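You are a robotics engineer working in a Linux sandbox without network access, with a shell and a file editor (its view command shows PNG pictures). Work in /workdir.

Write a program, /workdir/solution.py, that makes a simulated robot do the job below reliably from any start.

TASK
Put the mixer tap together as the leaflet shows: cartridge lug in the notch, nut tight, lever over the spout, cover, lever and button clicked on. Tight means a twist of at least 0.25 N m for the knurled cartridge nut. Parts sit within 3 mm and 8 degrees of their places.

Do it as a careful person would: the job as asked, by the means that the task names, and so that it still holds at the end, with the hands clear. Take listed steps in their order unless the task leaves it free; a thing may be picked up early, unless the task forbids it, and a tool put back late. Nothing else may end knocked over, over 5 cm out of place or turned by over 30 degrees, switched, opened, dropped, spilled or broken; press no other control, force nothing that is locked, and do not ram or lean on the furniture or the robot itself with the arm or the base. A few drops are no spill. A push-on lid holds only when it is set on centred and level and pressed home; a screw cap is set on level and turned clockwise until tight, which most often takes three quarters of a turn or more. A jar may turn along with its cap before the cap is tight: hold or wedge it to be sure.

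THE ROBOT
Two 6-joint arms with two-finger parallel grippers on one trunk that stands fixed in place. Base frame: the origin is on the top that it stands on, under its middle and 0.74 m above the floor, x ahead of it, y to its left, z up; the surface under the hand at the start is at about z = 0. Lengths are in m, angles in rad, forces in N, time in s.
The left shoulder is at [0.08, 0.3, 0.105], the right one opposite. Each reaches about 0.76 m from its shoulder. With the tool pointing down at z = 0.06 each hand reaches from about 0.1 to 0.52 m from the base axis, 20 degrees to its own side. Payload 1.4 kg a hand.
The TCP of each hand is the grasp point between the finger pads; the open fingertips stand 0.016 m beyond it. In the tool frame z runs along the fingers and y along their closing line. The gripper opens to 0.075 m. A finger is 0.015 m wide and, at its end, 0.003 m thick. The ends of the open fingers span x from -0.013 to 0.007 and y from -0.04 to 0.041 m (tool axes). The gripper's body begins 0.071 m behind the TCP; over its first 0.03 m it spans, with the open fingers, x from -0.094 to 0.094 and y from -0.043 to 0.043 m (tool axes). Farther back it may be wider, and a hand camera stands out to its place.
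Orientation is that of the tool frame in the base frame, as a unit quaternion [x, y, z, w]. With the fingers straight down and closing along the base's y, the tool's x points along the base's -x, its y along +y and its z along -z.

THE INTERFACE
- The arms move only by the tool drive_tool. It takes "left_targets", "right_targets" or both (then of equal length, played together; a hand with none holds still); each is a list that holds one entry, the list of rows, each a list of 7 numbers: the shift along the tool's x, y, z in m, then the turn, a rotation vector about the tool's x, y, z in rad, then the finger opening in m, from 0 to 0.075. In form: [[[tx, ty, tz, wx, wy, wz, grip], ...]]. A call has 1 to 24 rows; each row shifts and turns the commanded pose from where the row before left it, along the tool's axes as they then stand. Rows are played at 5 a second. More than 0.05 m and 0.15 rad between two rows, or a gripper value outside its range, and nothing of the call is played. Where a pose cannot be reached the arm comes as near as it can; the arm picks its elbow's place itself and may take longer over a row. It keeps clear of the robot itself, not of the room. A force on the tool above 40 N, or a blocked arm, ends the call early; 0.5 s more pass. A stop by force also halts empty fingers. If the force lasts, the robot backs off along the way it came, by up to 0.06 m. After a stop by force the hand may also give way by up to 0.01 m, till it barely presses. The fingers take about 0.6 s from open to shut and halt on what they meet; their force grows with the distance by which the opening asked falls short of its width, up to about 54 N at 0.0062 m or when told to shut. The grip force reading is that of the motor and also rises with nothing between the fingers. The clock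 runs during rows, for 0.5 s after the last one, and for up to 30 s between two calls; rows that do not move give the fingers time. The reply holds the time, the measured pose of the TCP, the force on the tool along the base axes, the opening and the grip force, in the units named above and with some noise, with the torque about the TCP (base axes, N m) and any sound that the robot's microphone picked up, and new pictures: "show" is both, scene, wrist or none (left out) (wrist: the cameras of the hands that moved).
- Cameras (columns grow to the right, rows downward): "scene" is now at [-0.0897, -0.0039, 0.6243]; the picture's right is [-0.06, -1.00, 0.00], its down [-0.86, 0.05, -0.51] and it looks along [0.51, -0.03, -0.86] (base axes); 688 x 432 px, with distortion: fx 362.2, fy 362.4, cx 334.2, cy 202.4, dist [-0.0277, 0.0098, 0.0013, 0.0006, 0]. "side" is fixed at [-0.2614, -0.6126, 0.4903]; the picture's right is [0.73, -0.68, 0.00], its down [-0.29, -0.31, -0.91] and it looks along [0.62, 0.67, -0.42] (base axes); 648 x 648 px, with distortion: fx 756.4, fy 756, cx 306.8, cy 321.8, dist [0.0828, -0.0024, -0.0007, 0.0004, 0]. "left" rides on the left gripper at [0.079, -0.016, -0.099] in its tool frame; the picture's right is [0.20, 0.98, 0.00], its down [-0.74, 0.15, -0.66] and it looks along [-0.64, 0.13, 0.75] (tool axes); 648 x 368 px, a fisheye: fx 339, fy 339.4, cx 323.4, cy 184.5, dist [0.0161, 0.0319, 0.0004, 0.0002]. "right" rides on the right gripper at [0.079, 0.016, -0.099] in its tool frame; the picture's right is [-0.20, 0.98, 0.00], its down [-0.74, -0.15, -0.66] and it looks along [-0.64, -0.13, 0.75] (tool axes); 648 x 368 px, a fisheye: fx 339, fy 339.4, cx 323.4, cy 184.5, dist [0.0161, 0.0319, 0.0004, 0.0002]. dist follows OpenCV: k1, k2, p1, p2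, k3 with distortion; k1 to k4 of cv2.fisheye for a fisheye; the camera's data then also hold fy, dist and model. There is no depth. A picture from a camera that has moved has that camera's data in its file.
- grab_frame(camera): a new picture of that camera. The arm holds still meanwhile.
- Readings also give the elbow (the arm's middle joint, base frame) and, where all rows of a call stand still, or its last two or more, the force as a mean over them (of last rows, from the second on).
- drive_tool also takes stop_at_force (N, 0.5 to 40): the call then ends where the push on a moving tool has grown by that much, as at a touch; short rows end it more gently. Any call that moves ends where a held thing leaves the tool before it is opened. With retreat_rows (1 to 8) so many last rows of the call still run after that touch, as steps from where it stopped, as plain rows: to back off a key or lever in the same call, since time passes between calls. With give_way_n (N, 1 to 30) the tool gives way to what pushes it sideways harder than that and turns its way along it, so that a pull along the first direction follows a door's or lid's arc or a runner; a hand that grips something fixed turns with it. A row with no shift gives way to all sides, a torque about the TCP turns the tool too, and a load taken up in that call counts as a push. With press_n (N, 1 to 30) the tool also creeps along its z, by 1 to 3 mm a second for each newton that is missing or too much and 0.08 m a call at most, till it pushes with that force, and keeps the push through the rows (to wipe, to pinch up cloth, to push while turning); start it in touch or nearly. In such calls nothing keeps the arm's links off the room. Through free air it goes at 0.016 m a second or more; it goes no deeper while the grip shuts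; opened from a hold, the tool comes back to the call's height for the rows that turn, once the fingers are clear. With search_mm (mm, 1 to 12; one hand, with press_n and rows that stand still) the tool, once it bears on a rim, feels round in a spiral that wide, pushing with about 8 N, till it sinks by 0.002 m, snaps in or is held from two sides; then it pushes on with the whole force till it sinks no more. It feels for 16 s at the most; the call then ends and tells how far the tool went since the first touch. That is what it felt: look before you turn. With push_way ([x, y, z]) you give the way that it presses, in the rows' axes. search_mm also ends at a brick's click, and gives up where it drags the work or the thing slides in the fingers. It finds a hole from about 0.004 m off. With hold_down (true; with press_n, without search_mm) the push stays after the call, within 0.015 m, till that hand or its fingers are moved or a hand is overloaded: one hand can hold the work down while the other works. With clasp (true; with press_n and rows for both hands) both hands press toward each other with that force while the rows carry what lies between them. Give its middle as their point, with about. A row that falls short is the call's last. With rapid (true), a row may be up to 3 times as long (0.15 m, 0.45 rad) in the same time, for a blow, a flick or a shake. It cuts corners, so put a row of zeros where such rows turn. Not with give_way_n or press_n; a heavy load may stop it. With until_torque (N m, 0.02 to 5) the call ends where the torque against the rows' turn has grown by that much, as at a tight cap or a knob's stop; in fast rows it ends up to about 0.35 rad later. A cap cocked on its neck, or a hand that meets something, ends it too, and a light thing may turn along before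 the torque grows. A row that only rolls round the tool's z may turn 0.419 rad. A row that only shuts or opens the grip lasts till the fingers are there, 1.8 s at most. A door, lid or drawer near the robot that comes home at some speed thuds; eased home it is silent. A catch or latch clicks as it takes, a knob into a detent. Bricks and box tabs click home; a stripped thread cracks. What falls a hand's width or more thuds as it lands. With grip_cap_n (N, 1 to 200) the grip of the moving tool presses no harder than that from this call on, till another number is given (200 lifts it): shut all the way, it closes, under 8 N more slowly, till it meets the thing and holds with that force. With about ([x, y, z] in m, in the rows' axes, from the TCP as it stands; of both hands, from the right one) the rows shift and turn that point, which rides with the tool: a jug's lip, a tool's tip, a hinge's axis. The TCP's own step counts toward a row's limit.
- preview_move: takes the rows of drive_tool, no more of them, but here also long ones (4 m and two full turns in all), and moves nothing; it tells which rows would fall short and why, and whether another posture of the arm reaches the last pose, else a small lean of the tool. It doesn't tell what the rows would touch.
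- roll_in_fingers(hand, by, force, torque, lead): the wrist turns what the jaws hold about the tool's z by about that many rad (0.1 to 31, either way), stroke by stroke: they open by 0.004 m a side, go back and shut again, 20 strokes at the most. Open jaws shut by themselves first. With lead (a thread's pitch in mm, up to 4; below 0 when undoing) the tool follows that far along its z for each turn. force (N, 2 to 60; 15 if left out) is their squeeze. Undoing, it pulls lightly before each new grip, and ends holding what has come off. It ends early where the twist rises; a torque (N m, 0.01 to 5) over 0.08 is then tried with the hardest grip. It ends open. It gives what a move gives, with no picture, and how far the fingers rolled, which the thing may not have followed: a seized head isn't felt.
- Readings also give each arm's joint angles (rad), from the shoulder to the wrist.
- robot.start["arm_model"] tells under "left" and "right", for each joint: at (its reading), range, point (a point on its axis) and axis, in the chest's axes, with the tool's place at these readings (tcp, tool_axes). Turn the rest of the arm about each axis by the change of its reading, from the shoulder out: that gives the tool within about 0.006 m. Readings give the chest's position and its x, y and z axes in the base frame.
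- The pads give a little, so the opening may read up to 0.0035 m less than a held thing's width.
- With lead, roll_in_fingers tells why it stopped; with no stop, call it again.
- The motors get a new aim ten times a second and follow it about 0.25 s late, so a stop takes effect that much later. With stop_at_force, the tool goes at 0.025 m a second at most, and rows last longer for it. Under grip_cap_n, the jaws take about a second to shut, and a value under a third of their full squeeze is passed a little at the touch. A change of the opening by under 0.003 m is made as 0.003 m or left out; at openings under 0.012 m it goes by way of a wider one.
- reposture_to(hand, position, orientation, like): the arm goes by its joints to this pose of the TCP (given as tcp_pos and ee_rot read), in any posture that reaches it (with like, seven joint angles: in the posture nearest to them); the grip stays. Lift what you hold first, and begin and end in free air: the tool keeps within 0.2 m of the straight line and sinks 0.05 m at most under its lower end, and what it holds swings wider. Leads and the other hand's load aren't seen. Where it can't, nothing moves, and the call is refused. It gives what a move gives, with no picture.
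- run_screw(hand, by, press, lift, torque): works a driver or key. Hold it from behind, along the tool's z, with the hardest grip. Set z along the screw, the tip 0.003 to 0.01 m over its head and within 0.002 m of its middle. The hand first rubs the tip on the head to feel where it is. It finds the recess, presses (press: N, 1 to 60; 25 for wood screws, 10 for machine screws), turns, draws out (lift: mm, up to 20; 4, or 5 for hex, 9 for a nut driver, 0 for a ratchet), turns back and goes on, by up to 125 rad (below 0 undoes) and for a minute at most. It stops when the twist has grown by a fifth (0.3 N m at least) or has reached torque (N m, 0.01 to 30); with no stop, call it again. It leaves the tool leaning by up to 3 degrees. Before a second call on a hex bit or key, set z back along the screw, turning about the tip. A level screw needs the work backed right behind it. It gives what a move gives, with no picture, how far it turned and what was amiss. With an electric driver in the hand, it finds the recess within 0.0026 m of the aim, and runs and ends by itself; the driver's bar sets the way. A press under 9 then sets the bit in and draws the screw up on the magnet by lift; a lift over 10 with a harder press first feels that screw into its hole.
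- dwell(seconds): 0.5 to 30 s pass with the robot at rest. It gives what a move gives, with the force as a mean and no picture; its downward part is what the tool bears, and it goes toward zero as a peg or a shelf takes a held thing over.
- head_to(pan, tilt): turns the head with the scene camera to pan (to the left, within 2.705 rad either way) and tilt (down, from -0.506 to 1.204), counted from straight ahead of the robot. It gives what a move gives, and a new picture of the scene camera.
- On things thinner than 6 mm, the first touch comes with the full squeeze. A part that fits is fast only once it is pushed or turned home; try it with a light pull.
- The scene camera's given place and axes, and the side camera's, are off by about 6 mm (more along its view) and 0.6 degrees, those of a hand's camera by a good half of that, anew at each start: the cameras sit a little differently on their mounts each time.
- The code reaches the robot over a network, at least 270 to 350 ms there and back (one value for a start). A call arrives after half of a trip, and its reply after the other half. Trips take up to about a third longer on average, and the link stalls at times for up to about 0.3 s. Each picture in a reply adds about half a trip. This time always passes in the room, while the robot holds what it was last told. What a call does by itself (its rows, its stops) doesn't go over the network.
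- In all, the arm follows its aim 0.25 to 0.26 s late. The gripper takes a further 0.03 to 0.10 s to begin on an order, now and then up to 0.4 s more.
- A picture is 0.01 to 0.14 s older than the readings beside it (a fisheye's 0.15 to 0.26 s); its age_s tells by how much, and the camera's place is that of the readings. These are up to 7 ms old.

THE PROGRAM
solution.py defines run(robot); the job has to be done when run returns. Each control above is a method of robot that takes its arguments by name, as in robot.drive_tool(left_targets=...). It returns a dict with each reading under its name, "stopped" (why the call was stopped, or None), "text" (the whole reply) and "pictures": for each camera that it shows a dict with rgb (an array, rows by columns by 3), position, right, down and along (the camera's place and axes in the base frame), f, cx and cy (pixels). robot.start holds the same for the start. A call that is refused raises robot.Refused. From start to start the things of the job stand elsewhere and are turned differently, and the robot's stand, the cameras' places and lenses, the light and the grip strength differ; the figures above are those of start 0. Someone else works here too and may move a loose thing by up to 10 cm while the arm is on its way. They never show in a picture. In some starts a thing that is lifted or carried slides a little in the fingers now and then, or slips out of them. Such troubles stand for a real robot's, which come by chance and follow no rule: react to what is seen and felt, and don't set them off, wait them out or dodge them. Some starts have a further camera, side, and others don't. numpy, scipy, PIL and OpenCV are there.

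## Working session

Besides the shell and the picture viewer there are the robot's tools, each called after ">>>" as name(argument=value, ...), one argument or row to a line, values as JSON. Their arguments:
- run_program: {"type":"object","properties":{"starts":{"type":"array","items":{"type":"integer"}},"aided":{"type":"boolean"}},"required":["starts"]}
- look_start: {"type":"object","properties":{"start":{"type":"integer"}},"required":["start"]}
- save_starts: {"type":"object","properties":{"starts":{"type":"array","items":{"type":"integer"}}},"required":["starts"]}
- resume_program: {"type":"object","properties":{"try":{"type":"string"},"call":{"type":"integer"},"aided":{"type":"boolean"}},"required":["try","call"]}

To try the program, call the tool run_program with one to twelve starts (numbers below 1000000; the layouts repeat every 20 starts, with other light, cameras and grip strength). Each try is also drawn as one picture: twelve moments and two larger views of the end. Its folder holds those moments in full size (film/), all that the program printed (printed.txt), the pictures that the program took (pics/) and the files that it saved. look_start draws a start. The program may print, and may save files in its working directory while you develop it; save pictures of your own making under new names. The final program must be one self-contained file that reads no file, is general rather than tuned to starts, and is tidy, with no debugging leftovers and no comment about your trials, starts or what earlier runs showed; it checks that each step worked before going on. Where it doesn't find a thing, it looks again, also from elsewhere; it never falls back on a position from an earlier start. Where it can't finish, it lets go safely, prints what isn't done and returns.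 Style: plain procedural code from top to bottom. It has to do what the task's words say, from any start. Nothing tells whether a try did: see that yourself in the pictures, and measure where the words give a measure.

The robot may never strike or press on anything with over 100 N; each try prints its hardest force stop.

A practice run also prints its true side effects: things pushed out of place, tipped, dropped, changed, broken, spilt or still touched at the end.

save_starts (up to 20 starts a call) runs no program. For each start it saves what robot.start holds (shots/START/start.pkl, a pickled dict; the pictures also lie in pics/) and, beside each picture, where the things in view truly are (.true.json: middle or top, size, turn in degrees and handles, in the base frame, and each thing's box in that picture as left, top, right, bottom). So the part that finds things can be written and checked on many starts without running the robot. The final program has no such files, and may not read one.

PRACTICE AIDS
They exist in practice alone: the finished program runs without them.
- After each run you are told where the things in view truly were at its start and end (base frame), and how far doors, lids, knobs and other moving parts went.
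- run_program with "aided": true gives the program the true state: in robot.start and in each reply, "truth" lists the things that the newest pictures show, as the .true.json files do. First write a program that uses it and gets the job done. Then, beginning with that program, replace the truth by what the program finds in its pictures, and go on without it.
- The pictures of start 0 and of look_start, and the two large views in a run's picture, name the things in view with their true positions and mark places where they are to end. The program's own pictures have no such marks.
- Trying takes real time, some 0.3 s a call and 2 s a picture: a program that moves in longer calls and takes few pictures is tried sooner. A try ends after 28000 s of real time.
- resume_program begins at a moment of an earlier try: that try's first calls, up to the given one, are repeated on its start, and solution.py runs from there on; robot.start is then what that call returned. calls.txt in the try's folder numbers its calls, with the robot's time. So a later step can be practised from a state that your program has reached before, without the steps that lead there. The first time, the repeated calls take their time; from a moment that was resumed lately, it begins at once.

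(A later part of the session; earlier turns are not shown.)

View /workdir/pics/m.png

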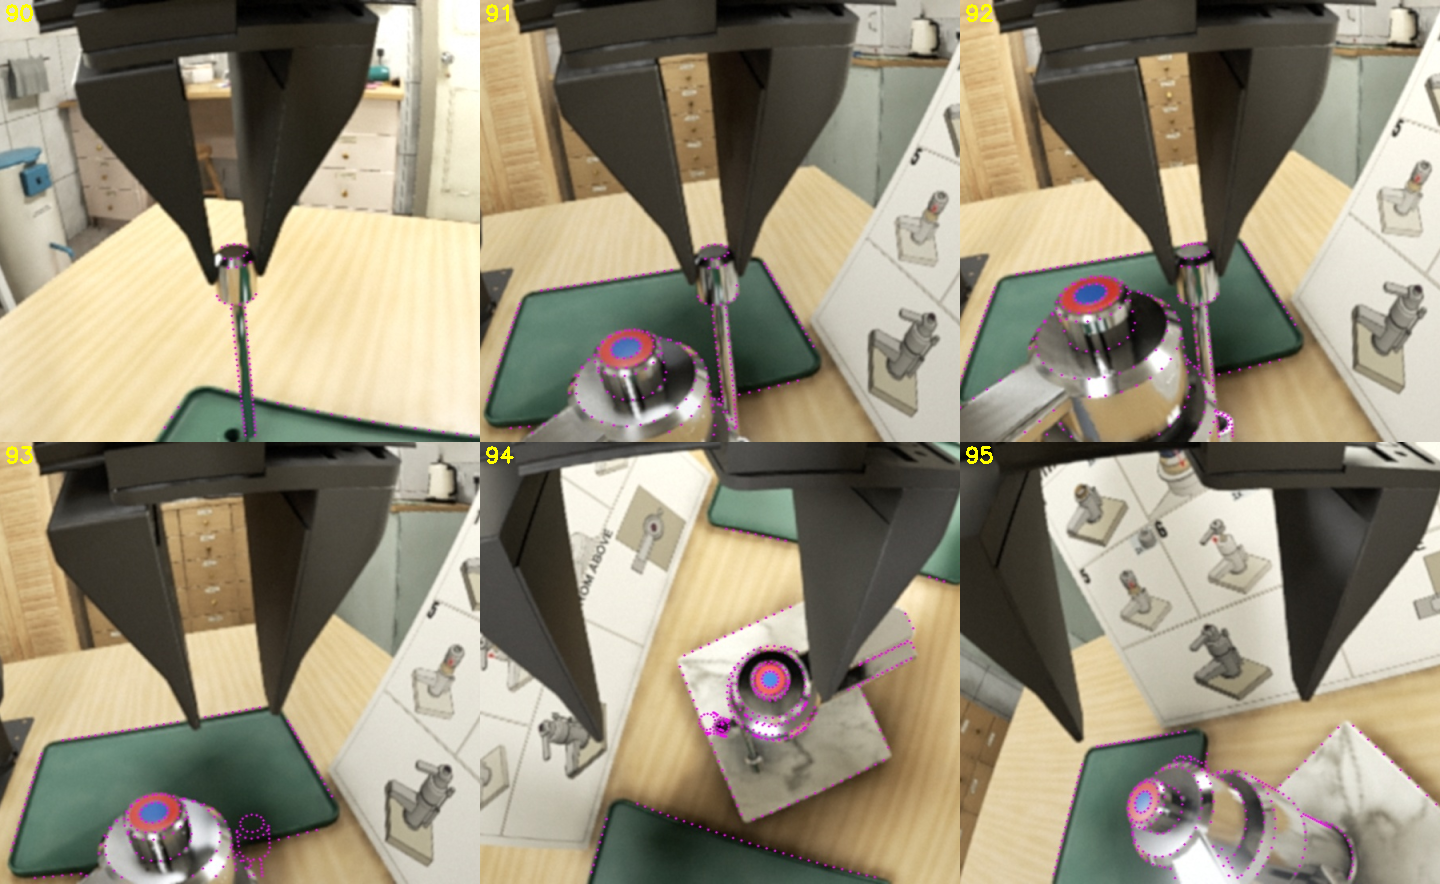

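```bash
cd /workdir; cat build.sh; wc -l src/*.py; cat src/a_frames.py src/b_shapes.py
```

```text
#!/bin/bash
# build.sh exp.py -> solution.py with the dev layer
cd /workdir/src; cat [a-z]_*.py dbg.py "$@" > /workdir/solution.py
  151 src/a_frames.py
  153 src/b_shapes.py
  169 src/c_filter.py
  340 src/d_vision.py
  125 src/dbg.py
  236 src/e_motion.py
  127 src/f_plan.py
  421 src/g_steps.py
   25 src/x1.py
 1747 total
"""Puts the mixer tap together: seal, cartridge, nut, cover, lever, button and waste rod.

Edge models of the things are fitted to the pictures, and a Kalman filter keeps the poses of the things,
the cameras and the hands in agreement. Poses are 4 x 4 frames in metres; shapes are written in millimetres.
"""
import cv2
import numpy as np
from scipy.spatial import ConvexHull
from scipy.spatial.transform import Rotation

MM = 0.001
DEG = np.pi / 180
HANDS = ("left", "right")
RANDOM = np.random.default_rng(0)
NOW = {}  # the robot, its newest reply, and each hand's readings and aims
PARENT, LOCAL = {}, {}  # what each frame hangs on (None: the table), and its pose there


class Trouble(Exception):
    """A step did not work out."""


# ---------------------------------------------------------------- frames

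def shift(x=0.0, y=0.0, z=0.0):
    T = np.eye(4)
    T[:3, 3] = x, y, z
    return T


def turn(axis, angle):
    i, j = (axis + 1) % 3, (axis + 2) % 3
    T = np.eye(4)
    T[i, i] = T[j, j] = np.cos(angle)
    T[j, i] = np.sin(angle)
    T[i, j] = -T[j, i]
    return T


def nudge(d):
    """The frame of a shift d[:3] and a rotation vector d[3:]."""
    T = shift(*d[:3])
    T[:3, :3] = Rotation.from_rotvec(np.array(d[3:], float)).as_matrix()
    return T


def twist(T):
    return np.r_[T[:3, 3], Rotation.from_matrix(T[:3, :3]).as_rotvec()]


def inv(T):
    out = np.eye(4)
    out[:3, :3] = T[:3, :3].T
    out[:3, 3] = -T[:3, 3] @ T[:3, :3]
    return out


def put(T, points):
    return points @ T[:3, :3].T + T[:3, 3]


def adjoint(T):
    """Carries a small motion from the axes of T to the axes that T is given in."""
    A = np.zeros((6, 6))
    A[:3, :3] = A[3:, 3:] = T[:3, :3]
    A[:3, 3:] = np.cross(T[:3, 3], T[:3, :3].T).T
    return A


def heading(T):
    return np.arctan2(T[1, 0], T[0, 0])


def tilt(T):
    return np.arccos(min(T[2, 2], 1.0))


def wrap(angle):
    return (angle + np.pi) % (2 * np.pi) - np.pi


def upright(x, y, z, yaw=0.0):
    return shift(x, y, z) @ turn(2, yaw)


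def between(A, B, part):
    return A @ nudge(twist(inv(A) @ B) * part)


# ---------------------------------------------------------------- arms

SHOULDER = {"left": shift(0.06, 0.3, 0.105), "right": shift(0.06, -0.3, 0.105)}  # as the readings have them
JOINTS = (((0, 0, 0), 2, 0), ((0.02, 0, 0), 1, 0), ((0, 0, 0.264), 1, -90), ((0.245, 0, 0.06), 1, -90),
          ((0, 0, -0.0741), 0, 0), ((0, 0, 0), 2, 0))  # place on the link before, axis, angle at a reading of 0
DOWN = turn(1, np.pi)
TOOL = DOWN @ shift(0.0439, 0, 0.1663)
LOWEST = np.array([-2.5, -1.536, 0.035, -1.536, -1.536, -2.059])
HIGHEST = np.array([2.5, 2.059, 3.054, 1.536, 1.536, 2.059])


def links(hand, q):
    """The frames of the six links and of the tool."""
    T, out = LOCAL[hand + " shoulder"], []
    for (place, axis, zero), angle in zip(JOINTS, q):
        T = T @ shift(*place) @ turn(axis, angle + zero * DEG)
        out.append(T)
    return out + [T @ TOOL]


def tool_at(hand, q):
    return links(hand, q)[6]


def jacobian(hand, q):
    """The motion of the tool for each joint, in the base's axes and about its origin."""
    frames = links(hand, q)
    axes = np.array([T[:3, joint[1]] for T, joint in zip(frames, JOINTS)])
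    return np.vstack([np.cross([T[:3, 3] for T in frames[:6]], axes).T, axes.T])


def point_jacobian(hand, q):
    """The motion of the TCP for each joint."""
    return (adjoint(shift(*-tool_at(hand, q)[:3, 3])) @ jacobian(hand, q))[:3]


def read_pose(hand, q):
    """The tool pose that the robot reports at these joint readings."""
    return SHOULDER[hand] @ inv(LOCAL[hand + " shoulder"]) @ tool_at(hand, q)


def joints_for(hand, T):
    """The joint angles of a tool pose, elbow up; NaN where it is out of reach."""
    wrist = inv(LOCAL[hand + " shoulder"]) @ T @ inv(TOOL)
    x, y, z = wrist[:3, 3]
    swing = np.arctan2(y, x)
    R = turn(2, -swing) @ wrist
    pitch = np.arctan2(R[0, 2], R[2, 2])
    u, v = np.hypot(x, y) - 0.02 + 0.0741 * np.sin(pitch), z + 0.0741 * np.cos(pitch)
    span, upper, fore = np.hypot(u, v), 0.264, np.hypot(0.245, 0.06)
    if not 0.05 < span < upper + fore:
        return np.full(6, np.nan)
    shoulder = np.arctan2(u, v) - np.arccos((upper ** 2 + span ** 2 - fore ** 2) / (2 * upper * span))
    elbow = np.arccos((span ** 2 - upper ** 2 - fore ** 2) / (2 * upper * fore)) + np.arctan2(0.06, 0.245)
    return np.array([swing, shoulder, elbow, pitch + np.pi - shoulder - elbow,
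                     -np.arcsin(np.clip(R[1, 2], -1, 1)), np.arctan2(R[1, 0], R[1, 1])])


def joint_room(q):
    return -1.0 if np.isnan(q[0]) else min((q - LOWEST).min(), (HIGHEST - q).min())


# ---------------------------------------------------------------- shapes
# An edge point is a row: place, tangent, outward normal, facing (1: counts only on the near side, -1: only on
# the far side) and tint (the colour in which the inside exceeds the outside).

PLAIN, DARK, GREEN, GREY = (0, 0, 0), (-0.2, -0.2, -0.2), (-1, 1, 0), (-0.7, 0, 0.7)


def edge_rows(points, tangent, outward, facing, tint):
    rest = [np.broadcast_to(part, (len(points), np.shape(part)[-1])) for part in (tangent, outward, [facing], tint)]
    return np.hstack([points * MM] + rest)


def ring(radius, z, facing=0, tint=PLAIN, x=0.0, arc=(0, 360)):
    count = max(int((8 + 1.3 * radius) * (arc[1] - arc[0]) / 360), 3)
    a = (arc[0] + (arc[1] - arc[0]) * (np.arange(count) + 0.5) / count) * DEG
    outward = np.c_[np.cos(a), np.sin(a), 0 * a]
    return edge_rows(outward * radius + [x, 0, z], np.c_[-np.sin(a), np.cos(a), 0 * a], outward, facing, tint)


def bar(a, b, outward=(0, 0, 0), facing=0, tint=PLAIN, spacing=4.0):
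    a, b = np.array(a, float), np.array(b, float)
    length = np.linalg.norm(b - a)
    count = max(int(length / spacing), 2)
    return edge_rows(a + np.outer((np.arange(count) + 0.5) / count, b - a), (b - a) / length, outward, facing, tint)


def oblong(x0, x1, y, z, cut, facing, tint=PLAIN, spacing=8.0):
    return np.vstack([bar((x0 + cut, s * y, z), (x1 - cut, s * y, z), (0, s, 0), facing, tint, spacing) for s in (-1, 1)]
                     + [bar((x, cut - y, z), (x, y - cut, z), (s, 0, 0), facing, tint, spacing)
                        for s, x in ((-1, x0), (1, x1))])


def block(corners):
    return np.unique(ConvexHull(np.array(corners, float) * MM).equations.round(7), axis=0)


def box(x0, x1, y, z0, z1):
    return block([(x, s * y, z) for x in (x0, x1) for s in (-1, 1) for z in (z0, z1)])


def shape(edges=(), walls=(), tubes=(), blocks=()):
    """Walls (x, radius, z0, z1) give outlines; tubes (x, inner, outer, z0, z1) and blocks hide things and are solid."""
    return {"edges": np.vstack([np.zeros((0, 13)), *edges]), "walls": walls, "tubes": np.array(tubes) * MM,
            "blocks": blocks}


def finger_shape(opening):
    edges, blocks = [], []
    for s in (-1, 1):
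        outer = [(x, s * (opening / MM / 2 + y), z) for x, y, z in ((6.6, 2.2, 14), (7, 6.8, -12.9), (7.3, 21.7, -49.7))]
        inner = [(x, s * (opening / MM / 2 + y), z) for x, y, z in ((-4.8, -0.5, 13), (-16.6, -0.5, 0), (-55.4, 2.1, -43))]
        edges += [bar(outer[0], outer[1], (0, s, 0), 0, DARK, 2.2), bar(outer[1], outer[2], (0, s, 0), 0, DARK, 2.4)]
        if opening > 0.045:
            edges += [bar(inner[1], inner[2], (0, -s, 0), 1, DARK), bar(inner[0], inner[1], (0, -s, 0), 1, DARK)]
        levels = [[(x, s * (opening / MM / 2 + y), z) for x in (far, 8) for y in (-1, thick)]
                  for far, thick, z in ((-6, 3.5, 15.5), (-19, 6, 0), (-31, 8, -13), (-64, 24, -50), (-94, 26, -56), (-94, 26, -75))]
        blocks += [block(sum(levels[a:b], [])) for a, b in ((0, 3), (2, 4), (3, 6))]
    return shape(edges, blocks=blocks + [box(-94, 20, 50, -190, -68)])


TRAY = shape([oblong(-138.6, 138.6, 92.7, 11, 18, -1, GREEN), oblong(-138.6, 138.6, 93.6, 0, 18, 1, GREEN)],
             blocks=[box(-139, 139, 94, 0, 5)])
TRAY_FLOOR, SLAB_TOP = 5 * MM, 20.6 * MM
SHAPES = {
    "left tray": TRAY,
    "right tray": TRAY,
    "tap": shape(
        [oblong(-64.7, 74.3, 79.5, 20.6, 4, -1, GREY), oblong(-64.7, 74.3, 79.5, 0, 4, 1, GREY),
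         oblong(-64.7, 74.3, 79.5, 20.6, 4, 1), ring(18.9, 112, arc=(-160, 160)), ring(21, 112, arc=(-160, 160)),
         ring(28.6, 100, -1), ring(28.6, 99.7, 1), ring(27, 28.5), ring(5.1, 72, x=-44), ring(6.5, 72, -1, x=-44),
         bar((110.6, -10, 83), (110.6, 10, 83))] + [bar((30, s * 14.2, 74.2), (107, s * 14.2, 83)) for s in (-1, 1)],
        [(0, 21, 102, 111), (0, 24.9, 28, 92), (-44, 6.5, 40, 72)],
        [(0, 18.9, 21, 90, 112), (0, 18.9, 28.6, 96, 100), (0, 18.9, 24.9, 0, 100), (-44, 5, 6.5, 20, 72)],
        [box(-64.7, 74.3, 79.5, 0, 20.6), box(-44, -20, 3, 45, 70),
         block([(x, s * 14.2, z - d) for x, z in ((20, 74), (111, 83)) for s in (-1, 1) for d in (0, 22)])]),
    "seal": shape([ring(16.8, 12, -1), ring(6.5, 12), ring(16.8, 0, 1)], [(0, 16.8, 2, 10)], [(0, 6.5, 16.8, 0, 12)]),
    "cartridge": shape(
        [ring(17.6, 0, 1), ring(17.6, 11.5, 1), ring(17.6, 26.7), ring(12.2, 41.1), oblong(-4.2, 4.2, 4.2, 58, 1, -1),
         oblong(-4.2, 4.2, 4.2, 41.1, 1, 1), bar((-20.3, -2, 9.4), (-20.3, 2, 9.4)), bar((-17.6, -2, 23.7), (-17.6, 2, 23.7))]
        + [bar((a * 4.2, b * 4.2, 43), (a * 4.2, b * 4.2, 56), spacing=3) for a in (-1, 1) for b in (-1, 1)]
        + [bar((-20.3, b * 3.3, 10.5), (-20.3, b * 3.3, 22.5), spacing=3) for b in (-1, 1)],
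        [(0, 17.6, 2, 26), (0, 12.2, 29, 41)], [(0, 0, 17.6, 0, 26.7), (0, 0, 12.2, 0, 41.1)],
        [box(-4.2, 4.2, 4.2, 40, 58), box(-20.3, 0, 3.3, 9.4, 23.7)]),
    "nut": shape([ring(24.9, 23.7, -1), ring(12.6, 24.2), ring(25, 0, 1)], [(0, 25, 2, 21)], [(0, 12.6, 25, 0, 24)]),
    "cover": shape([ring(28.6, 0, 1), ring(28.6, 28.7), ring(26.2, 33.3), ring(13.3, 37)], [(0, 28.6, 2, 26)],
                   [(0, 13.3, 28.6, 0, 28.7), (0, 13.3, 26.2, 0, 33.3), (0, 13.3, 15, 0, 37)]),
    "lever": shape(
        [ring(21, 0, 1), ring(21, 21.7, arc=(35, 325)), ring(18, 24.7), ring(3.9, 31), bar((85.7, -7, 21.3), (85.7, 7, 21.3))]
        + [bar((22, s * 9.7, 21.3), (81, s * 9.7, 21.3)) for s in (-1, 1)]
        + [bar((22, s * 9.7, 16.2), (81, s * 9.7, 16.2), (0, s, 0), 1) for s in (-1, 1)],
        [(0, 21, 2, 19), (0, 3.9, 26, 30)], [(0, 0, 21, 0, 21.7), (0, 0, 18, 0, 24.7), (0, 0, 3.9, 0, 31)],
        [box(0, 85.7, 9.7, 16.2, 21.3)]),
    "button": shape([ring(9.3, 0, 1), ring(9.3, 9.6), ring(7.8, 11), ring(4.1, 11)], [(0, 9.3, 1, 8)],
                    [(0, 0, 9.3, 0, 9.6), (0, 0, 7.8, 0, 11)]),
    "rod": shape([ring(4.9, 96), ring(6.7, 94, 1), ring(6.7, 79.8, 1), ring(2.4, 0, 1)],
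                 [(0, 2.4, 1, 78), (0, 6.7, 81, 93)], [(0, 0, 6.7, 79.8, 94), (0, 0, 2.4, 0, 96)]),
    "rod stand": shape([ring(7.2, 34.4), ring(7.2, 0, 1)], [(0, 7.2, 2, 33)], [(0, 0, 7.2, 0, 34.4)]),
}
PARTS = ("seal", "cartridge", "nut", "cover", "lever", "button", "rod")
KEYED = ("cartridge", "lever")
TRAYS = ("left tray", "right tray")
THINGS = (*TRAYS, "tap", *PARTS)
CHROME = (0.09, -0.14)
#       radius and height of a ring on the part, its colour (logarithms of red and blue over green), the leeway
PAINT = {"seal": (11.5, 12, (-0.35, 0.37), 0.36), "cartridge": (9, 41.1, (0.03, -0.1), 0.28),
         "nut": (19, 24, (0.31, -0.85), 0.4), "cover": (20, 35, CHROME, 0.23), "lever": (11, 24.7, CHROME, 0.23),
         "button": (6, 11, (0.55, 0.05), 0.4), "rod": (3, 93, CHROME, 0.28)}


def outline(model, eye):
    """The edge points that can show from a viewpoint in the shape's axes."""
    rows = [model["edges"]]
    for x, radius, z0, z1 in model["walls"]:
        dx, dy = eye[0] / MM - x, eye[1] / MM
        for s in (-1, 1):
            a = np.arctan2(dy, dx) + s * np.arccos(radius / max(np.hypot(dx, dy), radius))
            out = np.array([np.cos(a), np.sin(a), 0])
            rows.append(bar(out * radius + [x, 0, z0], out * radius + [x, 0, z1], out, spacing=3.0))
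    rows = np.vstack(rows)
    return rows[rows[:, 9] * np.sum(rows[:, 6:9] * (eye - rows[:, :3]), 1) >= 0]


def hidden(model, points, eye, skin=0.6 * MM):
    """Which points the shape hides from the eye, all in the shape's axes."""
    way = eye - points + 1e-12
    out = np.zeros(len(points), bool)
    for x, inner, outer, z0, z1 in model["tubes"]:
        low, high = np.sort((np.array([[z0 + skin], [z1 - skin]]) - points[:, 2]) / way[:, 2], 0)
        flat, speed = points[:, :2] - [x, 0], np.sum(way[:, :2] ** 2, 1)
        nearest = -np.sum(flat * way[:, :2], 1) / speed
        miss = np.sum(flat ** 2, 1) - speed * nearest ** 2
        half = np.sqrt(np.maximum((outer - skin) ** 2 - miss, 0) / speed)
        enter, leave = np.maximum(np.maximum(low, nearest - half), 0), np.minimum(np.minimum(high, nearest + half), 1)
        bore = np.sqrt(np.maximum((inner + skin) ** 2 - miss, 0) / speed) if inner else -1
        out |= (leave > enter) & ((enter < nearest - bore) | (leave > nearest + bore))
    for planes in model["blocks"]:
        speed = way @ planes[:, :3].T
        cross = -(points @ planes[:, :3].T + planes[:, 3] + skin) / speed
        out |= np.where(speed > 0, cross, 1).min(1).clip(max=1) > np.where(speed < 0, cross, 0).max(1).clip(min=0)
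    return out


def distance(model, points):
    """About how far the points, in the shape's axes, lie outside it."""
    out = np.full(len(points), 1.0)
    for x, _, outer, z0, z1 in model["tubes"]:
        side, end = np.hypot(points[:, 0] - x, points[:, 1]) - outer, np.maximum(z0 - points[:, 2], points[:, 2] - z1)
        out = np.minimum(out, np.hypot(side.clip(min=0), end.clip(min=0)) + np.maximum(side, end).clip(max=0))
    for planes in model["blocks"]:
        out = np.minimum(out, (points @ planes[:, :3].T + planes[:, 3]).max(1))
    return out
```

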